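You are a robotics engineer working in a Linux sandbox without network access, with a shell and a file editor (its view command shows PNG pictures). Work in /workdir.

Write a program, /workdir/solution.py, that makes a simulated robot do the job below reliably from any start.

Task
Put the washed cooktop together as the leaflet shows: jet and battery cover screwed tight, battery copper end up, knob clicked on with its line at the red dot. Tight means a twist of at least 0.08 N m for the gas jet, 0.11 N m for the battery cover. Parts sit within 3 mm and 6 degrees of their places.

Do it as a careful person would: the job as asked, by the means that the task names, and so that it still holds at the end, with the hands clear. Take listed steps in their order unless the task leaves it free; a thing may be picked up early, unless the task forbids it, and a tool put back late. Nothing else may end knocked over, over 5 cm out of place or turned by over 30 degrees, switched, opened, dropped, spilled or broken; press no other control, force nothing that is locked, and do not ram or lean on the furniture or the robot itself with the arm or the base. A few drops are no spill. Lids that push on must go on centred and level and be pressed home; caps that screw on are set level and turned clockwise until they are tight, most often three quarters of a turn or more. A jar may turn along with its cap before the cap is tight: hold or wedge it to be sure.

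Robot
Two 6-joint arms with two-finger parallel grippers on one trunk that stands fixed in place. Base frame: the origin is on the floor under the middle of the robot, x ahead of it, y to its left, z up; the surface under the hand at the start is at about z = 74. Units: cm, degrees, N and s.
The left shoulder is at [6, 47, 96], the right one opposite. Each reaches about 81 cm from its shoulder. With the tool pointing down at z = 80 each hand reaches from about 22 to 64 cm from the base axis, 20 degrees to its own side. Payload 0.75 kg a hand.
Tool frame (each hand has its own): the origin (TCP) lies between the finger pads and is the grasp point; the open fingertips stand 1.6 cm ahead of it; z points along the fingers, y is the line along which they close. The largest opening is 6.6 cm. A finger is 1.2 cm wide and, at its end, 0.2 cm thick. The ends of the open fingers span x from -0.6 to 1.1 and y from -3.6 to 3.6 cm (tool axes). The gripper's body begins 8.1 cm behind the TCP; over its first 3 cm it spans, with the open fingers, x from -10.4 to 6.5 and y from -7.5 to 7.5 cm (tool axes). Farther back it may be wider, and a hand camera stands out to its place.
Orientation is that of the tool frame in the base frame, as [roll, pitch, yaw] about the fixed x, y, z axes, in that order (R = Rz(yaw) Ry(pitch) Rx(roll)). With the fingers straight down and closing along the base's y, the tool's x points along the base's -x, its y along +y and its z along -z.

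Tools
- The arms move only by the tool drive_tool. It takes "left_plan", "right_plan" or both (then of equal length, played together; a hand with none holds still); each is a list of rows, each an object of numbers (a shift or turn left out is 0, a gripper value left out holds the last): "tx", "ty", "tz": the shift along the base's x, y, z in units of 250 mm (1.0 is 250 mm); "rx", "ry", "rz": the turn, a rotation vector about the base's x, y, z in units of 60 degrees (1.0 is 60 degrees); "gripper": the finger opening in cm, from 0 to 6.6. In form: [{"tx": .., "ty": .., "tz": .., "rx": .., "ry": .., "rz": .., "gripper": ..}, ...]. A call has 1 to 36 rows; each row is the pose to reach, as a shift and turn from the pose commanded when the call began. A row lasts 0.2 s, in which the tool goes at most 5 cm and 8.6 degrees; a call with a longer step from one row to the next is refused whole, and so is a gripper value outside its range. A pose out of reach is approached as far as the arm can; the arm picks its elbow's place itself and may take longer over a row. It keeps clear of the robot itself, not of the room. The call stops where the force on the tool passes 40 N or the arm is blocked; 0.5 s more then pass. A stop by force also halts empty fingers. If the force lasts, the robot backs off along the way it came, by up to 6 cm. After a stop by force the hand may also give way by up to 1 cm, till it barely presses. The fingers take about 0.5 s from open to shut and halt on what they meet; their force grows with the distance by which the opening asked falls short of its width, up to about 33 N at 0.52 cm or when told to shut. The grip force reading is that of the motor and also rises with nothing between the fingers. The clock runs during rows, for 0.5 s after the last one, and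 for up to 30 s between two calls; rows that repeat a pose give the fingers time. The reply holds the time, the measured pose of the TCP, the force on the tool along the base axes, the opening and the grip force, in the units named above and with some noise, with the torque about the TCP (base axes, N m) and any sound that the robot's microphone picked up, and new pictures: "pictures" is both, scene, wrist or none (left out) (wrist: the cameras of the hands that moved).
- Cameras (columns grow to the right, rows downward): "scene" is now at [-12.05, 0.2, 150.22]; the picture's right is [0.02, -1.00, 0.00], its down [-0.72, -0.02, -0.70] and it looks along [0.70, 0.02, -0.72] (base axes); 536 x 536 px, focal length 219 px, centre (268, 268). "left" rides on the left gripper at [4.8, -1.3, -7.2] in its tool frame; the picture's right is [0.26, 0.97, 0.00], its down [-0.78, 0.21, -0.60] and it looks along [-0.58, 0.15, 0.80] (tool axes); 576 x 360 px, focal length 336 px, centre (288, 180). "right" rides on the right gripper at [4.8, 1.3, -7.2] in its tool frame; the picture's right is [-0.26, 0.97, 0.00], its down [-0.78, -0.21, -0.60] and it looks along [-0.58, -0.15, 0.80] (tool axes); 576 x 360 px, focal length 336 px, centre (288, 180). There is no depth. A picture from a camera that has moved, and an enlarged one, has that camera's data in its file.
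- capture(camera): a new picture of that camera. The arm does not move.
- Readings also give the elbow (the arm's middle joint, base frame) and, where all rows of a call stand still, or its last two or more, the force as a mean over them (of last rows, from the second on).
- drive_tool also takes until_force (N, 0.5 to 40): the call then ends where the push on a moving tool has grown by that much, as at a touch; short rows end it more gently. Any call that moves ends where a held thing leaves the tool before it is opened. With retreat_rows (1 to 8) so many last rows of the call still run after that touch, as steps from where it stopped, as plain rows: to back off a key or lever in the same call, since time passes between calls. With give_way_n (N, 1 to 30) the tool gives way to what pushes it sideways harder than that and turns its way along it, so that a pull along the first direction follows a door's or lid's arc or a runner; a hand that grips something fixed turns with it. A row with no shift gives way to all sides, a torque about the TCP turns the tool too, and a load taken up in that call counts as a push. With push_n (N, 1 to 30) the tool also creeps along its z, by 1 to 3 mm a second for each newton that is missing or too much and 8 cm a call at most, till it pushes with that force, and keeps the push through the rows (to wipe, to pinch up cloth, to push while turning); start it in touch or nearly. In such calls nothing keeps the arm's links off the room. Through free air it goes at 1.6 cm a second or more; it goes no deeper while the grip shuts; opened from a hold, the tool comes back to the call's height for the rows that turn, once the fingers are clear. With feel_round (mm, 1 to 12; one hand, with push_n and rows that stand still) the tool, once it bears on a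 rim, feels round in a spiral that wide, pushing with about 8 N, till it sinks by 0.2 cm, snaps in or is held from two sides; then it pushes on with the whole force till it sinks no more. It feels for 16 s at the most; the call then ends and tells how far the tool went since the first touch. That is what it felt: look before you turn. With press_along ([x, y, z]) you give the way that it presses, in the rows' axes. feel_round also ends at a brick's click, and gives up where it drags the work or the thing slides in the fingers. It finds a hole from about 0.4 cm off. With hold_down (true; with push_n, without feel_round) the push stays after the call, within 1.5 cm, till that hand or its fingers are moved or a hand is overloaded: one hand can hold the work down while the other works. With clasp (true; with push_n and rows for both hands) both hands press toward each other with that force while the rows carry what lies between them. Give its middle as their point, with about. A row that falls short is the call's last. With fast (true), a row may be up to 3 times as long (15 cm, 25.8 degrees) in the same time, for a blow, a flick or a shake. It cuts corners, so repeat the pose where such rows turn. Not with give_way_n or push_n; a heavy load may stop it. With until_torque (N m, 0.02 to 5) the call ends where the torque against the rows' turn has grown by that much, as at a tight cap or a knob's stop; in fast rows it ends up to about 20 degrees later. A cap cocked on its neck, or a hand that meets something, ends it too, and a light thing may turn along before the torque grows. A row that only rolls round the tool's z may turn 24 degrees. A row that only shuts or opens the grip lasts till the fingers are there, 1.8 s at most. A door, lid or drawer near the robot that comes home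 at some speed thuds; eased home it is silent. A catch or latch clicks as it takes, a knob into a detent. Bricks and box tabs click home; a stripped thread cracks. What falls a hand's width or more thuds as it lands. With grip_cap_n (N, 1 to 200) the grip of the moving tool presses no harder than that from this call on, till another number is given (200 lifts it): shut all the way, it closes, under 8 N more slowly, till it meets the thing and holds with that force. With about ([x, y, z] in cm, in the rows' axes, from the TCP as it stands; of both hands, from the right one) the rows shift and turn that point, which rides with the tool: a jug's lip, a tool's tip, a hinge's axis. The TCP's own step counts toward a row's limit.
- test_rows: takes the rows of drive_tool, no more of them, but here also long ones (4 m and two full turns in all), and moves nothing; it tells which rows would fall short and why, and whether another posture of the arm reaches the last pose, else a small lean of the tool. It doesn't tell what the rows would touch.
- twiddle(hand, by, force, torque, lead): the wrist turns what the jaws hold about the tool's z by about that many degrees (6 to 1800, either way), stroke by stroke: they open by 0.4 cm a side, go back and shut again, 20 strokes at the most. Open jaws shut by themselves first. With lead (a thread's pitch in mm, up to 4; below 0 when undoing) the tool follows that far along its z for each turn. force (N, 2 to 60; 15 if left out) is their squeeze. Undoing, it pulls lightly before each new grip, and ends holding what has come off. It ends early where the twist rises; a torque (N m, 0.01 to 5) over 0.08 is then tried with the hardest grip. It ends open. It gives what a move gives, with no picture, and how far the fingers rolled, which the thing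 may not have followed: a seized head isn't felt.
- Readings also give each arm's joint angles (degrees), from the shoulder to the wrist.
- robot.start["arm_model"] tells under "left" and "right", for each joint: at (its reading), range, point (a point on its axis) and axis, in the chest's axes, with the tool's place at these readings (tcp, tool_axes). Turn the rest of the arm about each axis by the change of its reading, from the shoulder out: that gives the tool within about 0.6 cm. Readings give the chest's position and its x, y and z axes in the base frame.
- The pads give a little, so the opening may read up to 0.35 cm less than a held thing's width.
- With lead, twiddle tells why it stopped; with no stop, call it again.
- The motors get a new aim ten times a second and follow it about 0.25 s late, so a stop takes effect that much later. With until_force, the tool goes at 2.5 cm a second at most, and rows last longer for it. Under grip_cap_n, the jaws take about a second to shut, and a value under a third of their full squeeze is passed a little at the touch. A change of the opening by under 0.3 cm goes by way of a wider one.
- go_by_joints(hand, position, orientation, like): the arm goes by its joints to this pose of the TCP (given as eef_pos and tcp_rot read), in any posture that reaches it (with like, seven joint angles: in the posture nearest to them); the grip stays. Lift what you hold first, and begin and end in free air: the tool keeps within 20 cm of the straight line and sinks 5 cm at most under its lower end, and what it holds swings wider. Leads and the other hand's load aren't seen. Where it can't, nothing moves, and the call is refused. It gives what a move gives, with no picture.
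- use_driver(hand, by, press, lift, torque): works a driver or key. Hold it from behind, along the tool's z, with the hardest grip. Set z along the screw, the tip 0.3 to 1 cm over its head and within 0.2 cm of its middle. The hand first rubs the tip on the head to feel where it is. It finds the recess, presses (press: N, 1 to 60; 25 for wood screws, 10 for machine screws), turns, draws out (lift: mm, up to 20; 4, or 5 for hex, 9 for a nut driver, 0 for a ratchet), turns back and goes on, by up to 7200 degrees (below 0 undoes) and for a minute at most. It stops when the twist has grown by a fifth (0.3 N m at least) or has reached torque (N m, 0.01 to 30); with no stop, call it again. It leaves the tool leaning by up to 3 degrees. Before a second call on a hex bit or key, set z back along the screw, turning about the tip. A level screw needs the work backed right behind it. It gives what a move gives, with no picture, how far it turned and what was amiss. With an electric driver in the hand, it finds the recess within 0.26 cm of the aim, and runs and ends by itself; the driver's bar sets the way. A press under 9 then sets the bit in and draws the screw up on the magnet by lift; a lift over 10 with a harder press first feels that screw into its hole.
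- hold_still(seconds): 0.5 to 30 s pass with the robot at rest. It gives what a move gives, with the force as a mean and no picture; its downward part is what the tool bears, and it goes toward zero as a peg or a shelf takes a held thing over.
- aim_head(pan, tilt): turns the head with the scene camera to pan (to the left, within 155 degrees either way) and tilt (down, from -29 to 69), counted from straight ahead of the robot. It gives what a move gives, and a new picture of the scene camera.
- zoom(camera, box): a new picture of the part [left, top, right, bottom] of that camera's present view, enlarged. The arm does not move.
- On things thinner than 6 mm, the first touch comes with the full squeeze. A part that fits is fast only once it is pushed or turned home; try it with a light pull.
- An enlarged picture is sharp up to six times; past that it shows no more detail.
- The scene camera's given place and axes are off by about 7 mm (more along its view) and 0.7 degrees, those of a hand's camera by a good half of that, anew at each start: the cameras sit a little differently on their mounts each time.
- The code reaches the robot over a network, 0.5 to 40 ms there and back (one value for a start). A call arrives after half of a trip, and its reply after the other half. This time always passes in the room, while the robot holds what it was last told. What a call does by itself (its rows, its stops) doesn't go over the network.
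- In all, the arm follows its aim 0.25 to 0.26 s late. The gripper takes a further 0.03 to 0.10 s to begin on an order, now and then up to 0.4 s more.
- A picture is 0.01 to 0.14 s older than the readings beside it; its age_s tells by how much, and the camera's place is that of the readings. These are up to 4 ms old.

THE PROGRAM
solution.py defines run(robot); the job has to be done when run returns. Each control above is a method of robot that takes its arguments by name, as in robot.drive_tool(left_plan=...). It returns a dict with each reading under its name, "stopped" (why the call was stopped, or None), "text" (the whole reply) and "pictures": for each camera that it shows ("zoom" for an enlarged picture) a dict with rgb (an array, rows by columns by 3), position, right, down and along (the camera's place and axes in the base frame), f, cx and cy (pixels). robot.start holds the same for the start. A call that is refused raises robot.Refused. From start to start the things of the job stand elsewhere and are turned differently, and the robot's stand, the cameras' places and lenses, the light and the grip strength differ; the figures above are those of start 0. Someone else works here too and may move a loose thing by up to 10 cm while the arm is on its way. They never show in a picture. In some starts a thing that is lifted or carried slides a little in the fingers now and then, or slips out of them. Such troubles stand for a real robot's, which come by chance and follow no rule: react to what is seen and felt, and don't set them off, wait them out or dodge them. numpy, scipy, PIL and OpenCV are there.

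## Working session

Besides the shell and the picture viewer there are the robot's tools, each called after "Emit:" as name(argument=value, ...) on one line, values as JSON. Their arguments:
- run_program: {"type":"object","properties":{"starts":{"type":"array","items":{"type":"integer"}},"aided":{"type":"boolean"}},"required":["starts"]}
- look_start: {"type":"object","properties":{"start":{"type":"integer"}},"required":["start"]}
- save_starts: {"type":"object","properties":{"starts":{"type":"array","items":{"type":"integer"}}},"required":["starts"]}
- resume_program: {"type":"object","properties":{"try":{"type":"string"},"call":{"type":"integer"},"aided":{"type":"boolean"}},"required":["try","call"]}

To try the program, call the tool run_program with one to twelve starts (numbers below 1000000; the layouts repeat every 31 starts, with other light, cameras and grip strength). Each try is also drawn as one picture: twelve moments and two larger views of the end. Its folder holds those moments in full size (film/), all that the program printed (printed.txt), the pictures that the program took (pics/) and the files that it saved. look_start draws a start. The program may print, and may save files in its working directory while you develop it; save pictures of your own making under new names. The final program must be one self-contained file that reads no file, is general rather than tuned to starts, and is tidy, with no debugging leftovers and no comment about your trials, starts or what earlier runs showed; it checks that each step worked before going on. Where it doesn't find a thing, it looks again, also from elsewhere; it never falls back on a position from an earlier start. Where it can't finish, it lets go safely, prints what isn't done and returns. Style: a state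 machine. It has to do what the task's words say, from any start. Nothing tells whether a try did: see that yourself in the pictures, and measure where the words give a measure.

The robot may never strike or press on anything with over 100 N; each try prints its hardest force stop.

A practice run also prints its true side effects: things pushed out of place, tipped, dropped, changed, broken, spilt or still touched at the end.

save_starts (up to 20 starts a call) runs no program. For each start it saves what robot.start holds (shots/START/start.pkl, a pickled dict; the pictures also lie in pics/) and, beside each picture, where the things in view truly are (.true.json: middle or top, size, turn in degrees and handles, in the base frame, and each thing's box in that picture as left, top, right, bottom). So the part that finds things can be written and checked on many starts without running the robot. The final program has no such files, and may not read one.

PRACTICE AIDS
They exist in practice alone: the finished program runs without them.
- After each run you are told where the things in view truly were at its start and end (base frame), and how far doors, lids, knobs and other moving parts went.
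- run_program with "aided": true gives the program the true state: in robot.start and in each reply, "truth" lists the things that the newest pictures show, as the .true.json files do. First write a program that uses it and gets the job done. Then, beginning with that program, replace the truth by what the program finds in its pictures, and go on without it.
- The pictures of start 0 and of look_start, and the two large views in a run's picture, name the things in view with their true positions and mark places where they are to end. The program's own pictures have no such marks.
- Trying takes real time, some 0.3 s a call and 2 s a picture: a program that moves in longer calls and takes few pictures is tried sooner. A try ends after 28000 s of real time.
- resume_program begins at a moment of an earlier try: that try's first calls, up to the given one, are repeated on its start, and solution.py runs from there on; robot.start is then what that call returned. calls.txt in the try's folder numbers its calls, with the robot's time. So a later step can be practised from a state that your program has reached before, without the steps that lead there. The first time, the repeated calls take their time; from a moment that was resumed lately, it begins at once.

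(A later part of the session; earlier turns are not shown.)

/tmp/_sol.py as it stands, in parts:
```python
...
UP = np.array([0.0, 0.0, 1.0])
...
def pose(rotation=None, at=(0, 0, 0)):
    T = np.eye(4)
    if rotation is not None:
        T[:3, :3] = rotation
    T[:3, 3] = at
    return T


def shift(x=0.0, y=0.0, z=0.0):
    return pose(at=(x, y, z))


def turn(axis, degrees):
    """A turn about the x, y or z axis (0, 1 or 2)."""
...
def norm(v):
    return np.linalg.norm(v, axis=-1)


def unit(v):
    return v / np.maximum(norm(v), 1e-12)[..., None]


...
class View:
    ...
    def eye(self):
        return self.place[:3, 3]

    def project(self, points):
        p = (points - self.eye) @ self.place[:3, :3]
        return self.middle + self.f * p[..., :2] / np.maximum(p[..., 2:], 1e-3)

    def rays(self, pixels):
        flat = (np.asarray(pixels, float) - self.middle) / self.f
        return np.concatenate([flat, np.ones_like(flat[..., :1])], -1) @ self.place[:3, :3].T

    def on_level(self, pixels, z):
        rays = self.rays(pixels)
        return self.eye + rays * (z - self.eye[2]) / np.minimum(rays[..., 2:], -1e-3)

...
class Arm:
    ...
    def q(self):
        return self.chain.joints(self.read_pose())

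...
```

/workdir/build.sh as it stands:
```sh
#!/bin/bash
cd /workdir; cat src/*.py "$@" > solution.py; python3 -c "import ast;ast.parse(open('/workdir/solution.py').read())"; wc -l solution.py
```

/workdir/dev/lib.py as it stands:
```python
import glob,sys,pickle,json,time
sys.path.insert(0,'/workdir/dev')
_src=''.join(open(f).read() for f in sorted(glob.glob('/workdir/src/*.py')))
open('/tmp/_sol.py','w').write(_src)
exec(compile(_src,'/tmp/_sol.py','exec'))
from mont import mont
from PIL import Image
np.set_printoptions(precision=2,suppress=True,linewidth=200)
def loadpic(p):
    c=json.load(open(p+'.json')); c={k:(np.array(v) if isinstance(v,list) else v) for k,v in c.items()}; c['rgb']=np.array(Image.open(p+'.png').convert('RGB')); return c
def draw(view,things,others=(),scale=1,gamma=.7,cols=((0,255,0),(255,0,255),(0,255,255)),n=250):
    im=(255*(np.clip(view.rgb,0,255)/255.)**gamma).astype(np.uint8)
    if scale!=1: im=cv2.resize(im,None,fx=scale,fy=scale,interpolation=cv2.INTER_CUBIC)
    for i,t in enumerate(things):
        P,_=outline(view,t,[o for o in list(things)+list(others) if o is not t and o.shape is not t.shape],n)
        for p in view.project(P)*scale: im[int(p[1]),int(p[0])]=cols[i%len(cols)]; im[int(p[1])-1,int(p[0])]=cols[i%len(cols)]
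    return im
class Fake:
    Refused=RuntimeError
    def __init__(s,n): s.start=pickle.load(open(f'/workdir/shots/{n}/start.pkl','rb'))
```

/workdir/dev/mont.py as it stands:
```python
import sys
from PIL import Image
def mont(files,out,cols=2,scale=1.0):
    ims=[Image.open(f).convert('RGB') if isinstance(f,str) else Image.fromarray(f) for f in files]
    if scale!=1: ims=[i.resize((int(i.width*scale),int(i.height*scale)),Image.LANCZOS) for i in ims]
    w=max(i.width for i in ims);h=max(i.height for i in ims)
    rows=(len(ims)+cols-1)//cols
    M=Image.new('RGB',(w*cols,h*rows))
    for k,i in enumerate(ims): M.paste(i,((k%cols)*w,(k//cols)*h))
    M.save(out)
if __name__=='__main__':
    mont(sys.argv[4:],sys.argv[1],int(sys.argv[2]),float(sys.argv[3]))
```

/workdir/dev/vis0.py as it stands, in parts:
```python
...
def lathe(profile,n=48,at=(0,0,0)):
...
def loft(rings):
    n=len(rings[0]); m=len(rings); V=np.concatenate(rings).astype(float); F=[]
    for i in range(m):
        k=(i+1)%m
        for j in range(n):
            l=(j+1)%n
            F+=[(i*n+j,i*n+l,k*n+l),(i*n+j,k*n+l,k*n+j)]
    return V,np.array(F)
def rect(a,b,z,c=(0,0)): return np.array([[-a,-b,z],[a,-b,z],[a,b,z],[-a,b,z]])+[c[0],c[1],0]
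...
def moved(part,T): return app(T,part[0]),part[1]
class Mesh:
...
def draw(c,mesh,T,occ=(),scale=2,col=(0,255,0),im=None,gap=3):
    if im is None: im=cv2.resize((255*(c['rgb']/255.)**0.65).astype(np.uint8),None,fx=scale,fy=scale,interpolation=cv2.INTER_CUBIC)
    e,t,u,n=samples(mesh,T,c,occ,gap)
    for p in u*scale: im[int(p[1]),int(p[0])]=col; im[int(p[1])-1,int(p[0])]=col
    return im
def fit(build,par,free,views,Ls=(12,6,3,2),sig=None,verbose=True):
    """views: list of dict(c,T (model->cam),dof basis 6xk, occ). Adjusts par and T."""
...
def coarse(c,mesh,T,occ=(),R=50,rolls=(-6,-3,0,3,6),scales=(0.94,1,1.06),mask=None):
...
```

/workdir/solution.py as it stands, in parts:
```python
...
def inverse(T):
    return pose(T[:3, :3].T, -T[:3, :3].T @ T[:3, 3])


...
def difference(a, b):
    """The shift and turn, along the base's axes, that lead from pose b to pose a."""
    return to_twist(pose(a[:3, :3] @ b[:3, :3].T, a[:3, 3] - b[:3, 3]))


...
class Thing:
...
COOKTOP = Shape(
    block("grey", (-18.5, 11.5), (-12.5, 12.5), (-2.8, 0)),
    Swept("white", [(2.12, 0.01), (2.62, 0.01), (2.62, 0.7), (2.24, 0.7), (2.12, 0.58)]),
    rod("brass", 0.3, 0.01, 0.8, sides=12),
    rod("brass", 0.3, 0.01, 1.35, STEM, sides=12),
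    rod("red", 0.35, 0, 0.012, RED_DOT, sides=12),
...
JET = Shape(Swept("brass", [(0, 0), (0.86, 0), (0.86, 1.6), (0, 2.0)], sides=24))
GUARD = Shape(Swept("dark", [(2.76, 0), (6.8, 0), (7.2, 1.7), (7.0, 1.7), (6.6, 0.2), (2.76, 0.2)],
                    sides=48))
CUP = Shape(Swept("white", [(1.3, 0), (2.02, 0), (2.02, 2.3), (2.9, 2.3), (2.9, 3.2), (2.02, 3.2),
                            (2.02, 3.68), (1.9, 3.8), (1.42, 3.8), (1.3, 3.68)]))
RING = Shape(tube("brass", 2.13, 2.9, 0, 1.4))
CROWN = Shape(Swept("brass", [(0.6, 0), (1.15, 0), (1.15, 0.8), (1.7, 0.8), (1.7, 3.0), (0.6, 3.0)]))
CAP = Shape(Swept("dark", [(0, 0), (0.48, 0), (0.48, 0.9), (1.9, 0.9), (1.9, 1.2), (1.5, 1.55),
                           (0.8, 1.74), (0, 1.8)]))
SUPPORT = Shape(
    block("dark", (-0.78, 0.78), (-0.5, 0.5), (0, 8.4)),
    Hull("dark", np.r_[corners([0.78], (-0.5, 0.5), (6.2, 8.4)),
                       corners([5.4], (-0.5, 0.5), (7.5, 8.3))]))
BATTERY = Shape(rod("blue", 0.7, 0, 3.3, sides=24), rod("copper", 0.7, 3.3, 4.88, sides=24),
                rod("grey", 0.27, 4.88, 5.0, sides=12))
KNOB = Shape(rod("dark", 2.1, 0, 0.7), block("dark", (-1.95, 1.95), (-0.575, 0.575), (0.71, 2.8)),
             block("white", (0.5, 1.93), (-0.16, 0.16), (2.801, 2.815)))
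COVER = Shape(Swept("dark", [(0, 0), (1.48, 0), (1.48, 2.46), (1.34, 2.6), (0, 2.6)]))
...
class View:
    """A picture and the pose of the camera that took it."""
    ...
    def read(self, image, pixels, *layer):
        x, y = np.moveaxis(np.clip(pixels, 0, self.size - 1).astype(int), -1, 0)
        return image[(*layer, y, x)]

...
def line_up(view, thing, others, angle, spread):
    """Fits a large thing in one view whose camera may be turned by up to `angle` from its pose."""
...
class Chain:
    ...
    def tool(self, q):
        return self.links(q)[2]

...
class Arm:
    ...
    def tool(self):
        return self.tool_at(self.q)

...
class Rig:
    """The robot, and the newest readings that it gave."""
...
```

Emit:
run_program(starts=[1,4,11,12,20,23,30,9], aided=true)

```text
start 1: the program ran to its end; ended at 217 s after 105 calls; force stops 0; side effects: none; picture: runs/012_start1/film.png
truly, at the start (base frame, cm): single-burner cooktop middle [52.3, -1.0, 78.3], turned -89.0 degrees; drip guard middle [58.6, 37.3, 75.2], turned -84.0 degrees; burner cup middle [41.0, 25.2, 76.3], turned 179.0 degrees; flame ring middle [50.0, 21.5, 75.1], turned -123.0 degrees; burner crown middle [36.4, 37.8, 75.9], turned 87.0 degrees; burner cap middle [51.8, -17.8, 75.4], turned 104.0 degrees; pan support finger middle [39.1, -25.1, 78.6], turned -90.0 degrees; pan support finger middle [45.1, -25.1, 78.6], turned -90.0 degrees; pan support finger middle [51.1, -25.1, 78.6], turned -90.0 degrees; pan support finger middle [39.1, -38.1, 78.6], turned -90.0 degrees; pan support finger middle [45.1, -38.1, 78.6], turned -90.0 degrees; gas jet middle [45.6, -51.8, 75.0], turned 171.0 degrees; battery cover middle [42.7, 44.2, 75.7], turned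 33.0 degrees; gas knob middle [78.0, -34.4, 75.4], turned -44.0 degrees; cream parts tray middle [49.6, -32.0, 75.7], turned -90.0 degrees
truly, at the end (base frame, cm): single-burner cooktop middle [52.3, -1.0, 78.3], turned -89.0 degrees; drip guard middle [58.6, 37.3, 75.2], turned -84.0 degrees; burner cup middle [41.0, 25.2, 76.3], turned 179.0 degrees; flame ring middle [50.0, 21.5, 75.1], turned -123.0 degrees; burner crown middle [36.4, 37.8, 75.9], turned 87.0 degrees; burner cap middle [51.8, -17.8, 75.4], turned 104.0 degrees; pan support finger middle [39.1, -25.1, 78.6], turned -90.0 degrees; pan support finger middle [45.1, -25.1, 78.6], turned -90.0 degrees; pan support finger middle [51.1, -25.1, 78.6], turned -90.0 degrees; pan support finger middle [39.1, -38.1, 78.6], turned -90.0 degrees; pan support finger middle [45.1, -38.1, 78.6], turned -90.0 degrees; igniter battery middle [50.6, -45.1, 76.9], turned 1.0 degrees; gas jet middle [45.6, -51.8, 75.0], turned 171.0 degrees; battery cover middle [42.7, 44.2, 75.7], turned 33.0 degrees; gas knob middle [78.0, -34.4, 75.4], turned -44.0 degrees; cream parts tray middle [49.4, 31.1, 74.8], turned -96.0 degrees
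head 0.5771656 0.9254237288135593 [54.95 -0.42 80.16  0.2   0.15  1.07]
[1.22 0.71 0.87 0.98 0.66 0.91 0.89 1.2  1.52 0.82 0.67 0.56 0.57 1.12 1.07 1.07] [55.02 -0.13 80.8   0.    0.    1.69]

start 4: the program ran to its end; ended at 229 s after 111 calls; force stops 0; side effects: none; picture: runs/012_start4/film.png
truly, at the start (base frame, cm): single-burner cooktop middle [43.0, -1.5, 78.3], turned -89.0 degrees; drip guard middle [50.6, 34.5, 75.2], turned -90.0 degrees; burner cup middle [33.0, 20.2, 76.3], turned 28.0 degrees; flame ring middle [37.1, 40.1, 75.1], turned 176.0 degrees; burner crown middle [42.9, 20.5, 75.9], turned -87.0 degrees; burner cap middle [53.8, -45.0, 75.4], turned 129.0 degrees; pan support finger middle [33.4, -25.8, 78.6], turned -88.0 degrees; pan support finger middle [39.4, -25.6, 78.6], turned -88.0 degrees; pan support finger middle [45.4, -25.3, 78.6], turned -88.0 degrees; pan support finger middle [34.0, -38.8, 78.6], turned -88.0 degrees; pan support finger middle [40.0, -38.6, 78.6], turned -88.0 degrees; igniter battery middle [46.1, -37.3, 76.9], turned -51.0 degrees; gas jet middle [71.0, -37.9, 75.0], turned 167.0 degrees; battery cover middle [39.3, 47.9, 75.3], turned 137.0 degrees; gas knob middle [51.7, -31.8, 75.8], turned -82.0 degrees; cream parts tray middle [44.6, 29.0, 74.8], turned -90.0 degrees
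truly, at the end (base frame, cm): single-burner cooktop middle [43.0, -1.5, 78.3], turned -89.0 degrees; drip guard middle [50.6, 34.5, 75.2], turned -90.0 degrees; burner cup middle [33.0, 20.2, 76.3], turned 28.0 degrees; flame ring middle [37.1, 40.1, 75.1], turned 176.0 degrees; burner crown middle [42.9, 20.5, 75.9], turned -87.0 degrees; burner cap middle [53.8, -45.0, 75.4], turned 129.0 degrees; pan support finger middle [33.4, -25.8, 78.6], turned -88.0 degrees; pan support finger middle [39.4, -25.6, 78.6], turned -88.0 degrees; pan support finger middle [45.4, -25.3, 78.6], turned -88.0 degrees; pan support finger middle [34.0, -38.8, 78.6], turned -88.0 degrees; pan support finger middle [40.0, -38.6, 78.6], turned -88.0 degrees; igniter battery middle [46.1, -37.3, 76.9], turned -51.0 degrees; gas jet middle [71.0, -37.9, 75.0], turned 167.0 degrees; battery cover middle [39.3, 47.9, 75.3], turned 137.0 degrees; gas knob middle [51.7, -31.8, 75.8], turned -82.0 degrees; cream parts tray middle [44.2, -32.2, 75.7], turned -88.0 degrees
head 0.5700751 0.9144736842105263 [45.51 -0.12 80.63  0.38 -0.02  1.17]
[0.8  0.75 0.24 0.81 0.68 0.81 0.88 0.62 1.05 0.93 0.49 0.77 0.77 0.7  0.82 0.7  1.02 0.95] [45.05 -1.45 80.8   0.    0.    1.45]

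start 11: the program ran to its end; ended at 212 s after 105 calls; force stops 0; side effects: none; picture: runs/012_start11/film.png
truly, at the start (base frame, cm): single-burner cooktop middle [45.5, -6.1, 78.3], turned -91.0 degrees; drip guard middle [56.0, 33.2, 75.2], turned -15.0 degrees; burner cup middle [40.0, 37.3, 76.3], turned 121.0 degrees; flame ring middle [49.6, 16.7, 75.1], turned 157.0 degrees; burner crown middle [37.1, 23.0, 75.9], turned -74.0 degrees; burner cap middle [61.6, -23.4, 75.8], turned 46.0 degrees; pan support finger middle [36.8, -32.6, 78.6], turned -85.0 degrees; pan support finger middle [42.8, -32.0, 78.6], turned -85.0 degrees; pan support finger middle [48.7, -31.5, 78.6], turned -85.0 degrees; pan support finger middle [37.9, -45.5, 78.6], turned -85.0 degrees; pan support finger middle [43.9, -45.0, 78.6], turned -85.0 degrees; gas jet middle [52.4, -48.8, 75.4], turned 29.0 degrees; battery cover middle [33.0, 29.5, 75.7], turned 170.0 degrees; gas knob middle [60.9, -40.4, 75.8], turned -19.0 degrees; cream parts tray middle [47.9, -38.5, 75.7], turned -85.0 degrees; cream parts tray middle [46.7, 27.6, 74.8], turned -99.0 degrees
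truly, at the end (base frame, cm): single-burner cooktop middle [45.5, -6.1, 78.3], turned -91.0 degrees; drip guard middle [56.0, 33.2, 75.2], turned -15.0 degrees; burner cup middle [40.0, 37.3, 76.3], turned 121.0 degrees; flame ring middle [49.6, 16.7, 75.1], turned 157.0 degrees; burner crown middle [37.1, 23.0, 75.9], turned -74.0 degrees; burner cap middle [61.6, -23.4, 75.8], turned 46.0 degrees; pan support finger middle [36.8, -32.6, 78.6], turned -85.0 degrees; pan support finger middle [42.8, -32.0, 78.6], turned -85.0 degrees; pan support finger middle [48.7, -31.5, 78.6], turned -85.0 degrees; pan support finger middle [37.9, -45.5, 78.6], turned -85.0 degrees; pan support finger middle [43.9, -45.0, 78.6], turned -85.0 degrees; igniter battery middle [47.1, -49.1, 76.9], turned -52.0 degrees; gas jet middle [52.4, -48.8, 75.4], turned 29.0 degrees; battery cover middle [33.0, 29.5, 75.7], turned 170.0 degrees; gas knob middle [60.9, -40.4, 75.8], turned -19.0 degrees; cream parts tray middle [47.9, -38.5, 75.7], turned -85.0 degrees
head 0.56430477 0.92 [48.47 -5.54 79.98  0.22 -0.1  -1.38]
[1.5  1.29 0.57 0.91 1.09 0.38 0.98 0.52 1.14 0.14 0.8  0.83 0.44 0.95 0.82 1.28 1.17] [48.7  -5.38 80.8   0.    0.   -0.17]

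start 12: the program ran to its end; ended at 223 s after 107 calls; force stops 0; side effects: none; picture: runs/012_start12/film.png
truly, at the start (base frame, cm): single-burner cooktop middle [41.7, -2.0, 78.3], turned -91.0 degrees; drip guard middle [47.2, 35.3, 75.2], turned -84.0 degrees; burner cup middle [30.7, 21.1, 76.3], turned -165.0 degrees; flame ring middle [43.2, 22.8, 75.1], turned -94.0 degrees; burner crown middle [29.2, 28.9, 75.9], turned -129.0 degrees; burner cap middle [39.1, -51.0, 74.9], turned 38.0 degrees; pan support finger middle [29.1, -25.1, 78.6], turned -90.0 degrees; pan support finger middle [35.1, -25.1, 78.6], turned -90.0 degrees; pan support finger middle [41.1, -25.1, 78.6], turned -90.0 degrees; pan support finger middle [29.1, -38.1, 78.6], turned -90.0 degrees; pan support finger middle [35.1, -38.1, 78.6], turned -90.0 degrees; igniter battery middle [44.4, -40.6, 76.9], turned -126.0 degrees; battery cover middle [36.3, 32.1, 75.7], turned -163.0 degrees; gas knob middle [46.8, -30.7, 75.8], turned -112.0 degrees; cream parts tray middle [39.6, -32.0, 75.7], turned -90.0 degrees
truly, at the end (base frame, cm): single-burner cooktop middle [41.7, -2.0, 78.3], turned -91.0 degrees; drip guard middle [47.2, 35.3, 75.2], turned -84.0 degrees; burner cup middle [30.7, 21.1, 76.3], turned -165.0 degrees; flame ring middle [43.2, 22.8, 75.1], turned -94.0 degrees; burner crown middle [29.2, 28.9, 75.9], turned -129.0 degrees; burner cap middle [39.1, -51.0, 74.9], turned 38.0 degrees; pan support finger middle [29.1, -25.1, 78.6], turned -90.0 degrees; pan support finger middle [35.1, -25.1, 78.6], turned -90.0 degrees; pan support finger middle [41.1, -25.1, 78.6], turned -90.0 degrees; pan support finger middle [29.1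, -38.1, 78.6], turned -90.0 degrees; pan support finger middle [35.1, -38.1, 78.6], turned -90.0 degrees; igniter battery middle [44.4, -40.6, 76.9], turned -126.0 degrees; gas jet middle [53.8, -51.5, 75.0], turned 62.0 degrees; battery cover middle [36.3, 32.1, 75.7], turned -163.0 degrees; gas knob middle [46.8, -30.7, 75.8], turned -112.0 degrees; cream parts tray middle [39.6, -32.0, 75.7], turned -90.0 degrees
head 0.5527074 0.9405940594059405 [45.05 -2.16 81.76 -0.35 -0.59 -1.4 ]
[0.49 1.13 0.5  1.04 1.37 0.62 0.83 0.79 0.65 0.63 0.62 0.95 0.61 0.79 1.44 1.19 0.7  0.92] [44.33 -1.94 80.8   0.    0.   -0.58]

start 20: the program ran to its end; ended at 216 s after 105 calls; force stops 0; side effects: none; picture: runs/012_start20/film.png
truly, at the start (base frame, cm): single-burner cooktop middle [44.5, -6.2, 78.3], turned -92.0 degrees; drip guard middle [50.6, 29.5, 75.2], turned -90.0 degrees; burner cup middle [34.8, 17.5, 76.3], turned -171.0 degrees; flame ring middle [45.1, 17.1, 75.1], turned 169.0 degrees; burner crown middle [54.4, 10.6, 75.9], turned 75.0 degrees; burner cap middle [73.3, -39.0, 74.9], turned 173.0 degrees; pan support finger middle [34.1, -30.1, 78.6], turned -90.0 degrees; pan support finger middle [40.1, -30.1, 78.6], turned -90.0 degrees; pan support finger middle [46.1, -30.1, 78.6], turned -90.0 degrees; pan support finger middle [34.1, -43.1, 78.6], turned -90.0 degrees; pan support finger middle [40.1, -43.1, 78.6], turned -90.0 degrees; igniter battery middle [56.2, -58.1, 76.5], turned -165.0 degrees; gas jet middle [50.3, -45.6, 75.4], turned 36.0 degrees; battery cover middle [39.3, 30.2, 75.7], turned -122.0 degrees; gas knob middle [54.4, -34.7, 75.8], turned 39.0 degrees; cream parts tray middle [44.6, -37.0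, 75.7], turned -90.0 degrees
truly, at the end (base frame, cm): single-burner cooktop middle [44.5, -6.2, 78.3], turned -92.0 degrees; drip guard middle [50.6, 29.5, 75.2], turned -90.0 degrees; burner cup middle [34.8, 17.5, 76.3], turned -171.0 degrees; flame ring middle [45.1, 17.1, 75.1], turned 169.0 degrees; burner crown middle [54.4, 10.6, 75.9], turned 75.0 degrees; burner cap middle [73.3, -39.0, 74.9], turned 173.0 degrees; pan support finger middle [34.1, -30.1, 78.6], turned -90.0 degrees; pan support finger middle [40.1, -30.1, 78.6], turned -90.0 degrees; pan support finger middle [46.1, -30.1, 78.6], turned -90.0 degrees; pan support finger middle [34.1, -43.1, 78.6], turned -90.0 degrees; pan support finger middle [40.1, -43.1, 78.6], turned -90.0 degrees; igniter battery middle [56.2, -58.1, 76.5], turned -165.0 degrees; gas jet middle [50.3, -45.6, 75.4], turned 36.0 degrees; battery cover middle [39.3, 30.2, 75.7], turned -122.0 degrees; gas knob middle [54.4, -34.7, 75.8], turned 39.0 degrees; cream parts tray middle [44.6, -37.0, 75.7], turned -90.0 degrees
head 0.5751914 0.9271523178807947 [48.35 -5.23 80.09  0.18 -0.2  -1.96]
[0.82 1.41 0.41 0.34 0.97 1.07 3.26 1.38 0.9  0.92 0.73 0.67 0.84 0.96 0.92 0.94 1.15] [46.94 -6.06 80.8   0.    0.   -1.78]

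start 23: the program ran to its end; ended at 222 s after 107 calls; force stops 0; side effects: none; picture: runs/012_start23/film.png
truly, at the start (base frame, cm): single-burner cooktop middle [47.1, -1.5, 78.3], turned -90.0 degrees; drip guard middle [50.6, 34.5, 75.2], turned -90.0 degrees; burner cup middle [35.8, 16.4, 76.3], turned 145.0 degrees; flame ring middle [56.6, 19.2, 75.1], turned -148.0 degrees; burner crown middle [46.0, 23.1, 75.9], turned 164.0 degrees; burner cap middle [33.4, -45.8, 75.4], turned 2.0 degrees; pan support finger middle [34.1, -25.1, 78.6], turned -90.0 degrees; pan support finger middle [40.1, -25.1, 78.6], turned -90.0 degrees; pan support finger middle [46.1, -25.1, 78.6], turned -90.0 degrees; pan support finger middle [34.1, -38.1, 78.6], turned -90.0 degrees; pan support finger middle [40.1, -38.1, 78.6], turned -90.0 degrees; igniter battery middle [49.7, -43.1, 76.9], turned 5.0 degrees; battery cover middle [39.2, 30.4, 75.7], turned -150.0 degrees; gas knob middle [56.2, -29.7, 75.8], turned 59.0 degrees; cream parts tray middle [44.6, -32.0, 75.7], turned -90.0 degrees; cream parts tray middle [44.6, 29.0, 74.8], turned -90.0 degrees
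truly, at the end (base frame, cm): single-burner cooktop middle [47.1, -1.5, 78.3], turned -90.0 degrees; drip guard middle [50.6, 34.5, 75.2], turned -90.0 degrees; burner cup middle [35.8, 16.4, 76.3], turned 145.0 degrees; flame ring middle [56.6, 19.2, 75.1], turned -148.0 degrees; burner crown middle [46.0, 23.1, 75.9], turned 164.0 degrees; burner cap middle [33.4, -45.8, 75.4], turned 2.0 degrees; pan support finger middle [34.1, -25.1, 78.6], turned -90.0 degrees; pan support finger middle [40.1, -25.1, 78.6], turned -90.0 degrees; pan support finger middle [46.1, -25.1, 78.6], turned -90.0 degrees; pan support finger middle [34.1, -38.1, 78.6], turned -90.0 degrees; pan support finger middle [40.1, -38.1, 78.6], turned -90.0 degrees; igniter battery middle [49.7, -43.1, 76.9], turned 5.0 degrees; gas jet middle [48.5, -53.9, 75.0], turned 80.0 degrees; battery cover middle [39.2, 30.4, 75.7], turned -150.0 degrees; gas knob middle [56.2, -29.7, 75.8], turned 59.0 degrees; cream parts tray middle [44.6, -32.0, 75.7], turned -90.0 degrees
head 0.5868077 0.9225589225589226 [49.59 -1.71 81.32 -0.28  0.02 -0.06]
[0.9  0.64 0.58 0.95 0.6  1.28 1.12 0.95 0.93 0.73 0.89 0.33 0.56 0.66 1.02 0.72 1.13 0.68] [49.36 -1.22 80.8   0.    0.    0.03]

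start 30: the program ran to its end; ended at 219 s after 107 calls; force stops 0; side effects: none; picture: runs/012_start30/film.png
truly, at the start (base frame, cm): single-burner cooktop middle [51.7, -2.1, 78.3], turned -89.0 degrees; drip guard middle [55.6, 34.5, 75.2], turned -90.0 degrees; burner cup middle [42.5, 38.9, 76.3], turned -177.0 degrees; flame ring middle [56.4, 22.2, 75.1], turned -97.0 degrees; burner crown middle [47.1, 23.6, 75.9], turned -161.0 degrees; burner cap middle [69.6, -27.8, 75.3], turned 80.0 degrees; pan support finger middle [42.3, -28.0, 78.6], turned -88.0 degrees; pan support finger middle [48.3, -27.7, 78.6], turned -88.0 degrees; pan support finger middle [54.3, -27.5, 78.6], turned -88.0 degrees; pan support finger middle [42.8, -41.0, 78.6], turned -88.0 degrees; pan support finger middle [48.8, -40.7, 78.6], turned -88.0 degrees; igniter battery middle [52.0, -42.0, 76.9], turned -102.0 degrees; gas jet middle [60.3, -40.8, 75.4], turned 44.0 degrees; battery cover middle [35.8, 27.5, 75.7], turned -61.0 degrees; gas knob middle [59.3, -31.5, 75.8], turned 100.0 degrees; cream parts tray middle [49.6, 29.0, 74.8], turned -90.0 degrees
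truly, at the end (base frame, cm): single-burner cooktop middle [51.7, -2.1, 78.3], turned -89.0 degrees; drip guard middle [55.6, 34.5, 75.2], turned -90.0 degrees; burner cup middle [42.5, 38.9, 76.3], turned -177.0 degrees; flame ring middle [56.4, 22.2, 75.1], turned -97.0 degrees; burner crown middle [47.1, 23.6, 75.9], turned -161.0 degrees; burner cap middle [69.6, -27.8, 75.3], turned 80.0 degrees; pan support finger middle [42.3, -28.0, 78.6], turned -88.0 degrees; pan support finger middle [48.3, -27.7, 78.6], turned -88.0 degrees; pan support finger middle [54.3, -27.5, 78.6], turned -88.0 degrees; pan support finger middle [42.8, -41.0, 78.6], turned -88.0 degrees; pan support finger middle [48.8, -40.7, 78.6], turned -88.0 degrees; gas jet middle [60.3, -40.8, 75.4], turned 44.0 degrees; battery cover middle [35.8, 27.5, 75.7], turned -61.0 degrees; gas knob middle [59.3, -31.5, 75.8], turned 100.0 degrees; cream parts tray middle [53.1, -34.4, 75.7], turned -88.0 degrees; cream parts tray middle [49.6, 29.0, 74.8], turned -90.0 degrees
head 0.55932975 0.9087837837837838 [53.55 -1.5  80.24  0.42  0.46  0.68]
[1.38 0.71 0.42 0.45 0.27 1.12 1.54 0.8  0.9  0.8  1.19 1.32 0.88 1.31 0.58 0.66] [54.81 -1.81 80.8   0.    0.    0.97]

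start 9: the program ran to its end; ended at 227 s after 111 calls; force stops 0; side effects: none; picture: runs/012_start9/film.png
truly, at the start (base frame, cm): single-burner cooktop middle [47.5, -1.6, 78.3], turned -89.0 degrees; drip guard middle [50.6, 34.5, 75.2], turned -90.0 degrees; burner cup middle [55.4, 20.3, 76.3], turned 47.0 degrees; flame ring middle [32.3, 51.1, 74.7], turned 82.0 degrees; burner crown middle [33.0, 20.8, 75.9], turned 81.0 degrees; burner cap middle [66.1, -39.1, 74.9], turned -24.0 degrees; pan support finger middle [34.1, -25.1, 78.6], turned -90.0 degrees; pan support finger middle [40.1, -25.1, 78.6], turned -90.0 degrees; pan support finger middle [46.1, -25.1, 78.6], turned -90.0 degrees; pan support finger middle [34.1, -38.1, 78.6], turned -90.0 degrees; pan support finger middle [40.1, -38.1, 78.6], turned -90.0 degrees; igniter battery middle [44.9, -34.6, 76.9], turned -108.0 degrees; gas jet middle [62.3, -50.5, 75.0], turned -170.0 degrees; battery cover middle [39.5, 39.0, 75.7], turned 134.0 degrees; gas knob middle [50.5, -30.6, 75.8], turned 7.0 degrees; cream parts tray middle [44.6, -32.0, 75.7], turned -90.0 degrees
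truly, at the end (base frame, cm): single-burner cooktop middle [47.5, -1.6, 78.3], turned -89.0 degrees; drip guard middle [50.6, 34.5, 75.2], turned -90.0 degrees; burner cup middle [55.4, 20.3, 76.3], turned 47.0 degrees; flame ring middle [32.3, 51.1, 74.7], turned 82.0 degrees; burner crown middle [33.0, 20.8, 75.9], turned 81.0 degrees; burner cap middle [66.1, -39.1, 74.9], turned -24.0 degrees; pan support finger middle [34.1, -25.1, 78.6], turned -90.0 degrees; pan support finger middle [40.1, -25.1, 78.6], turned -90.0 degrees; pan support finger middle [46.1, -25.1, 78.6], turned -90.0 degrees; pan support finger middle [34.1, -38.1, 78.6], turned -90.0 degrees; pan support finger middle [40.1, -38.1, 78.6], turned -90.0 degrees; igniter battery middle [44.9, -34.6, 76.9], turned -108.0 degrees; gas jet middle [62.3, -50.5, 75.0], turned -170.0 degrees; battery cover middle [39.5, 39.0, 75.7], turned 134.0 degrees; gas knob middle [50.5, -30.6, 75.8], turned 7.0 degrees; cream parts tray middle [44.6, -32.0, 75.7], turned -90.0 degrees
head 0.55125016 0.9102990033222591 [50.28 -2.35 80.68 -0.51 -0.05  1.39]
[3.25 1.3  1.15 3.81 1.59 1.12 1.09 0.78 0.71 0.73 2.92 0.58 0.59 1.53 0.58 2.3  4.28 1.58] [50.01 -1.38 80.8   0.    0.    1.23]
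```

```bash
cd /workdir; du -sh runs; df -h . | tail -1
```

```text
698M	runs
/dev/vda        252G  2.3G   79G   3% /
```

```bash
cd /workdir
cat > dev/data.py <<'E'
exec(open('/workdir/dev/lib.py').read())
RUNS={int(f.split('start')[1].split('/')[0]):f for f in sorted(glob.glob('/workdir/runs/01[12]_*/log.pkl'))}
NAMES={'gas jet':JET,'drip guard':GUARD,'burner cup':CUP,'flame ring':RING,'burner crown':CROWN,'burner cap':CAP,'pan support finger':SUPPORT,'igniter battery':BATTERY,'gas knob':KNOB,'battery cover':COVER}
def load(n):
    L=pickle.load(open(RUNS[n],'rb'))
    class F: start=L['start']; Refused=RuntimeError
    rig=Rig(F); L['rig']=rig
    for a in rig.arms: a.zeros,a.mount,a.footing=L['cal_state'][a.side]
    L.setdefault('truth',L['start']['truth'])
    v=View(L['head'][1]); f=line_up(v,Thing(COOKTOP,L['W']),[],2.5,[1,1,1,1,1,1])
    L['H']=L['W']@inverse(f.pose)@v.place
    L['hv']=[View(p,L['H']) for p in L['head']]
    return L
def handview(L,p):
    rig=L['rig']; rig.reply.update(p['reply']); a=getattr(rig,p['side']); return View(p,a.tool@a.mount),a
E
cat > /tmp/t5.py <<'E'
exec(open('/workdir/dev/data.py').read())
ims=[]
for n in (1,4,11,20,30,9):
    L=load(n); ims.append(L['head'][0]['rgb']); print(n,difference(L['H'],View(L['head'][0]).place),L['head'][0]['f'])
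mont(ims,'/tmp/a.png',3)
E
python3 /tmp/t5.py
```

```text
1 [-0.11 -0.12  0.49 -0.23 -0.14  0.59] 365.6
4 [-0.44 -1.16  0.2  -0.39  0.02  0.27] 347.5
11 [ 0.25 -0.68  0.86 -0.34  0.08  1.17] 359.8
20 [-1.19 -0.79  0.86 -0.19  0.18  0.17] 364.4
30 [ 0.69 -0.1   0.04 -0.44 -0.45  0.27] 357.8
9 [-0.18  0.52  0.24  0.51  0.08 -0.16] 364.1
```

View /tmp/a.png

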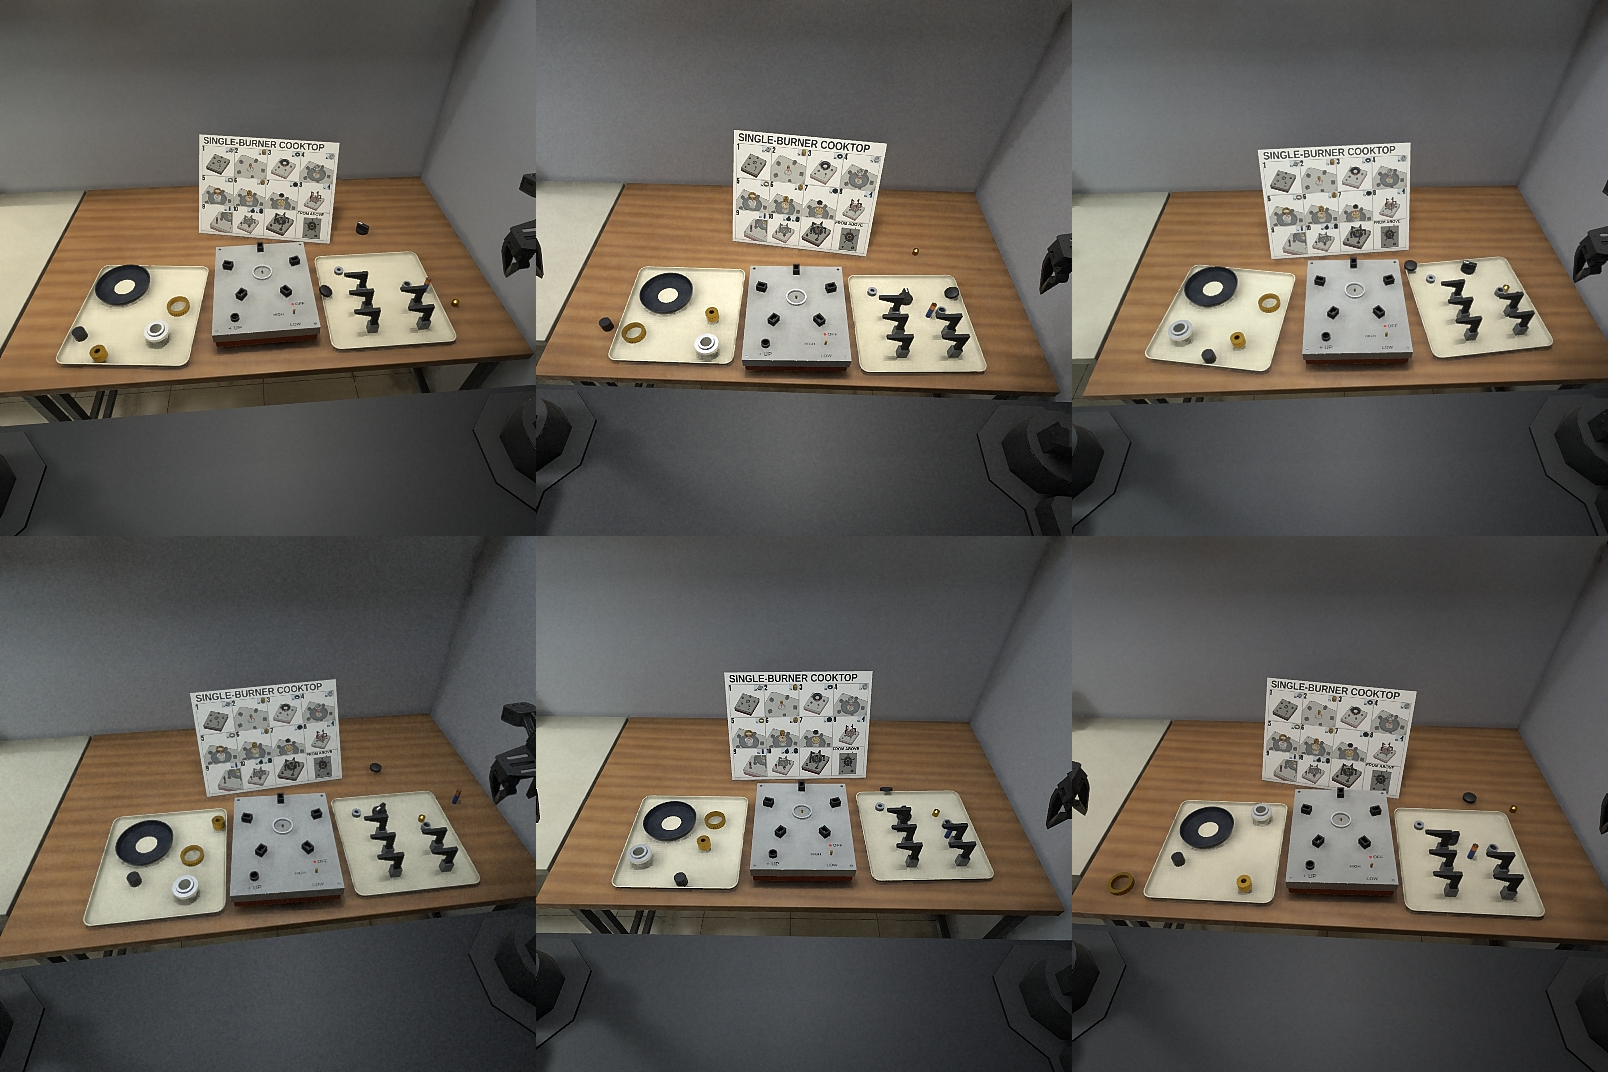

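```bash
cd /workdir && cat > /tmp/t6.py <<'E'
exec(open('/workdir/dev/data.py').read())
import vis0 as o
Ls={n:load(n) for n in (1,4,11,20,30,9,12,23,3)}
for n,ox,oy,C,E in[(4,536,0,[(734,130),(886,143),(733,241),(866,256)],[(951,190),(1060,394)]),(30,536,536,[(724,671),(872,672),(731,779),(866,778)],[(962,722),(1064,909)]),(20,0,536,[(190,693),(335,680),(207,796),(342,778)],[(420,717),(533,870)]),(1,0,0,[(199,135),(339,142),(199,233),(330,243)],[(421,178),(531,353)])]:
    v=Ls[n]['hv'][0]; C=np.array(C)-[ox,oy]+.5; b=v.on_level(C[2:],74); w=b[1]-b[0]; nrm=np.cross(UP,unit(w))
    r=v.rays(C[:2]); t=[v.eye+r[i]*((b[i]-v.eye)@w)/(r[i]@w) for i in(0,1)]
    def res(x):
        top=b+nrm*x[0]+UP*x[1]; return (v.project(top)-C[:2]).ravel()
    s=least_squares(res,[5,25]); print(n,'leaflet',b.ravel(),norm(w),s.x,s.fun,'wall',v.on_level(np.array(E)-[ox,oy],74).ravel())
v=Ls[4]['hv'][0]
for z in(74,79,83): print('platform',z,v.on_level([(800-536,396),(590-536,420),(597-536,425),(580-536,470),(1000-536,395),(978-536,440),(1000-536,490)],z)[:,:2].ravel())
def oc(v): return dict(rgb=v.rgb.astype(np.uint8),f=v.f,cx=v.middle[0],cy=v.middle[1])
def cap(p,topo=None): return o.Mesh([o.lathe([(0,0),(.48,0),(.48,.6),(p['r'],p['z0']),(p['r'],p['z1']),(1.3,p['z2']),(.65,p['z3']),(0,p['z3']+.03)])],topo)
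views=[]
for n,L in Ls.items():
    for p in L['cap']:
        t=p.get('truth') or [t for t in L['truth'] if t['name']=='burner cap'][0]
        if t['name']=='burner cap' and t['tilt']==0:
            v,a=handview(L,p); T=inverse(v.place)@shift(*t['centre'][:2],t['foot_top_z'][0]); c=oc(v)
            T2,_=o.coarse(c,cap(dict(r=1.9,z0=.6,z1=1.55,z2=1.68,z3=1.77)),T,R=40,rolls=(0,),scales=(1,))
            views.append(dict(c=c,T=pose(at=T2[:3,3]-T[:3,3])@T,dof=np.eye(6)[:,:2],v=v,t=t))
p=dict(r=1.9,z0=.6,z1=1.55,z2=1.68,z3=1.77); o.fit(cap,p,[],views,(12,8),verbose=False); o.fit(cap,p,list(p),views,(10,8,6,4,3,2))
print([((w['v'].place@w['T'])[:3,3]-w['t']['centre']).round(2).tolist() for w in views])
ims=[o.draw(w['c'],cap(p),w['T'],scale=1,gap=5) for w in views[:3]]
def tray(p,topo=None):
    def ring(r,z):
        a=(np.arange(32)+.5)*np.pi/16; d=np.c_[np.cos(a),np.sin(a)]; return np.c_[np.sign(d)*[16-p['c'],15.5-p['c']]+(p['c']+r)*d,np.full(32,z)]
    P=[o.loft([ring(-.6,0),ring(p['b'],0),ring(0,p['h']),ring(-p['t'],p['h']),ring(-.6,.4)])]
    for k in range(5): P.append(o.moved(o.loft([o.rect(p['ib'],p['ia'],.4),o.rect(p['ob'],p['oa'],.4),o.rect(p['ob'],p['oa'],p['oh']),o.rect(p['ib'],p['ia'],p['oh'])]),shift(p['x']+6*(k%3),p['y']-13*(k//3))))
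    for k in'12': P.append(o.lathe([(p['i'+k],.4),(p['r'+k],.4),(p['r'+k],p['h'+k]),(p['i'+k],p['h'+k])],32,(p['x'+k],p['y'+k],0)))
    return o.Mesh(P,topo)
p=dict(c=2.0,b=-.2,h=1.6,t=.3,ia=.92,ib=.62,oa=1.22,ob=.92,oh=3.0,x=-10.5,y=4.6,x1=1.5,y1=-8.3,i1=.85,r1=1.2,h1=2.2,x2=9.5,y2=9,i2=.6,r2=1.2,h2=1.6)
views=[]
for n,L in Ls.items():
    t=[t for t in L['truth'] if 'tray' in t['name'] and t['centre'][1]<0]
    if not t: continue
    T=shift(*t[0]['centre'][:2],74)@turn(2,t[0]['yaw']+90)
    for v in [handview(L,q)[0] for q in L['survey'] if q['side']=='right'][:3:2]: views.append(dict(c=oc(v),T=inverse(v.place)@T,dof=np.eye(6)[:,[0,1,5]]))
o.fit(tray,p,[],views,(8,5),verbose=False); o.fit(tray,p,list(p),views,(14,12,10,8,6,4,3,2,2))
ims+=[o.draw(w['c'],tray(p),w['T'],scale=1,gap=3) for w in views[:3]]
mont(ims,'/tmp/a.png',3)
E
python3 /tmp/t6.py
```

```text
4 leaflet [ 73.81  18.98  74.    68.67 -22.84  74.  ] 42.13382198803475 [15.26 26.18] [ 0.36 -0.04  0.85  0.2 ] wall [104.79 -56.78  74.    23.71 -64.57  74.  ]
30 leaflet [ 75.44  20.31  74.    76.97 -22.49  74.  ] 42.824681078005185 [16.93 25.4 ] [ 0.6   0.63  0.41 -0.65] wall [109.83 -61.74  74.    30.86 -64.69  74.  ]
20 leaflet [ 67.14  14.97  74.    70.72 -27.15  74.  ] 42.2706312650269 [15.58 25.69] [ 0.72  0.15  0.22 -0.29] wall [102.6  -64.53  74.    31.83 -67.54  74.  ]
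1 leaflet [ 80.73  19.77  74.    73.22 -21.95  74.  ] 42.39245959172132 [15.3  26.09] [ 0.11 -0.38  0.53  0.42] wall [109.22 -63.42  74.    30.94 -63.79  74.  ]
platform 74 [ 20.94  -3.02  13.34  44.02  12.24  42.07   2.53  42.35  22.93 -50.23  11.86 -42.16   1.64 -43.91]
platform 79 [ 18.62  -2.88  11.53  41.02  10.51  39.19   1.45  39.46  20.48 -46.94  10.16 -39.41   0.61 -41.04]
platform 83 [ 16.77  -2.77  10.09  38.61   9.12  36.89   0.58  37.15  18.52 -44.3    8.79 -37.2   -0.21 -38.74]
{'r': (1.892, 0.005), 'z0': (0.741, 0.041), 'z1': (1.589, 0.038), 'z2': (1.68, 0.183), 'z3': (1.77, 0.183)}
[(182, 0.62, 0.6), (180, 0.46, 1.08), (182, 0.96, 0.33), (183, 0.93, 0.2), (184, 0.98, 0.11), (182, 0.84, 0.35), (182, 0.9, 0.33), (232, 0.97, 0.17), (231, 0.96, 0.22)]
[[0.96, 1.03, -0.54], [0.56, 0.91, -0.51], [0.12, 0.47, -0.81], [0.15, 0.47, -0.84], [-0.09, 0.2, -0.93], [0.06, 0.23, -0.86], [-0.11, 0.08, -0.95], [0.01, 0.11, -0.86], [-0.04, 0.04, -0.84]]
{'c': (2.309, 0.018), 'b': (-0.2, 0.183), 'h': (1.617, 0.006), 't': (0.278, 0.003), 'ia': (1.219, 0.007), 'ib': (0.631, 0.005), 'oa': (1.213, 0.006), 'ob': (0.936, 0.004), 'oh': (3.422, 0.013), 'x': (-10.48, 0.005), 'y': (4.488, 0.005), 'x1': (2.377, 0.011), 'y1': (-8.378, 0.01), 'i1': (0.982, 0.009), 'r1': (0.984, 0.009), 'h1': (2.136, 0.022), 'x2': (9.666, 0.017), 'y2': (9.013, 0.013), 'i2': (0.939, 0.012), 'r2': (0.939, 0.011), 'h2': (1.489, 0.031)}
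[(1257, 0.73, 0.39), (370, 0.52, 0.94), (1023, 0.6, 0.47), (283, 0.56, 0.65), (1072, 0.66, 0.42), (481, 0.67, 0.41), (935, 0.67, 0.39), (371, 0.61, 0.53), (1270, 0.67, 0.49), (547, 0.61, 0.54), (1121, 0.65, 0.64), (290, 0.43, 1.6), (889, 0.69, 0.38), (254, 0.82, 0.26), (1074, 0.64, 0.35), (281, 0.54, 0.81), (1263, 0.62, 0.55), (373, 0.4, 1.41)]
```

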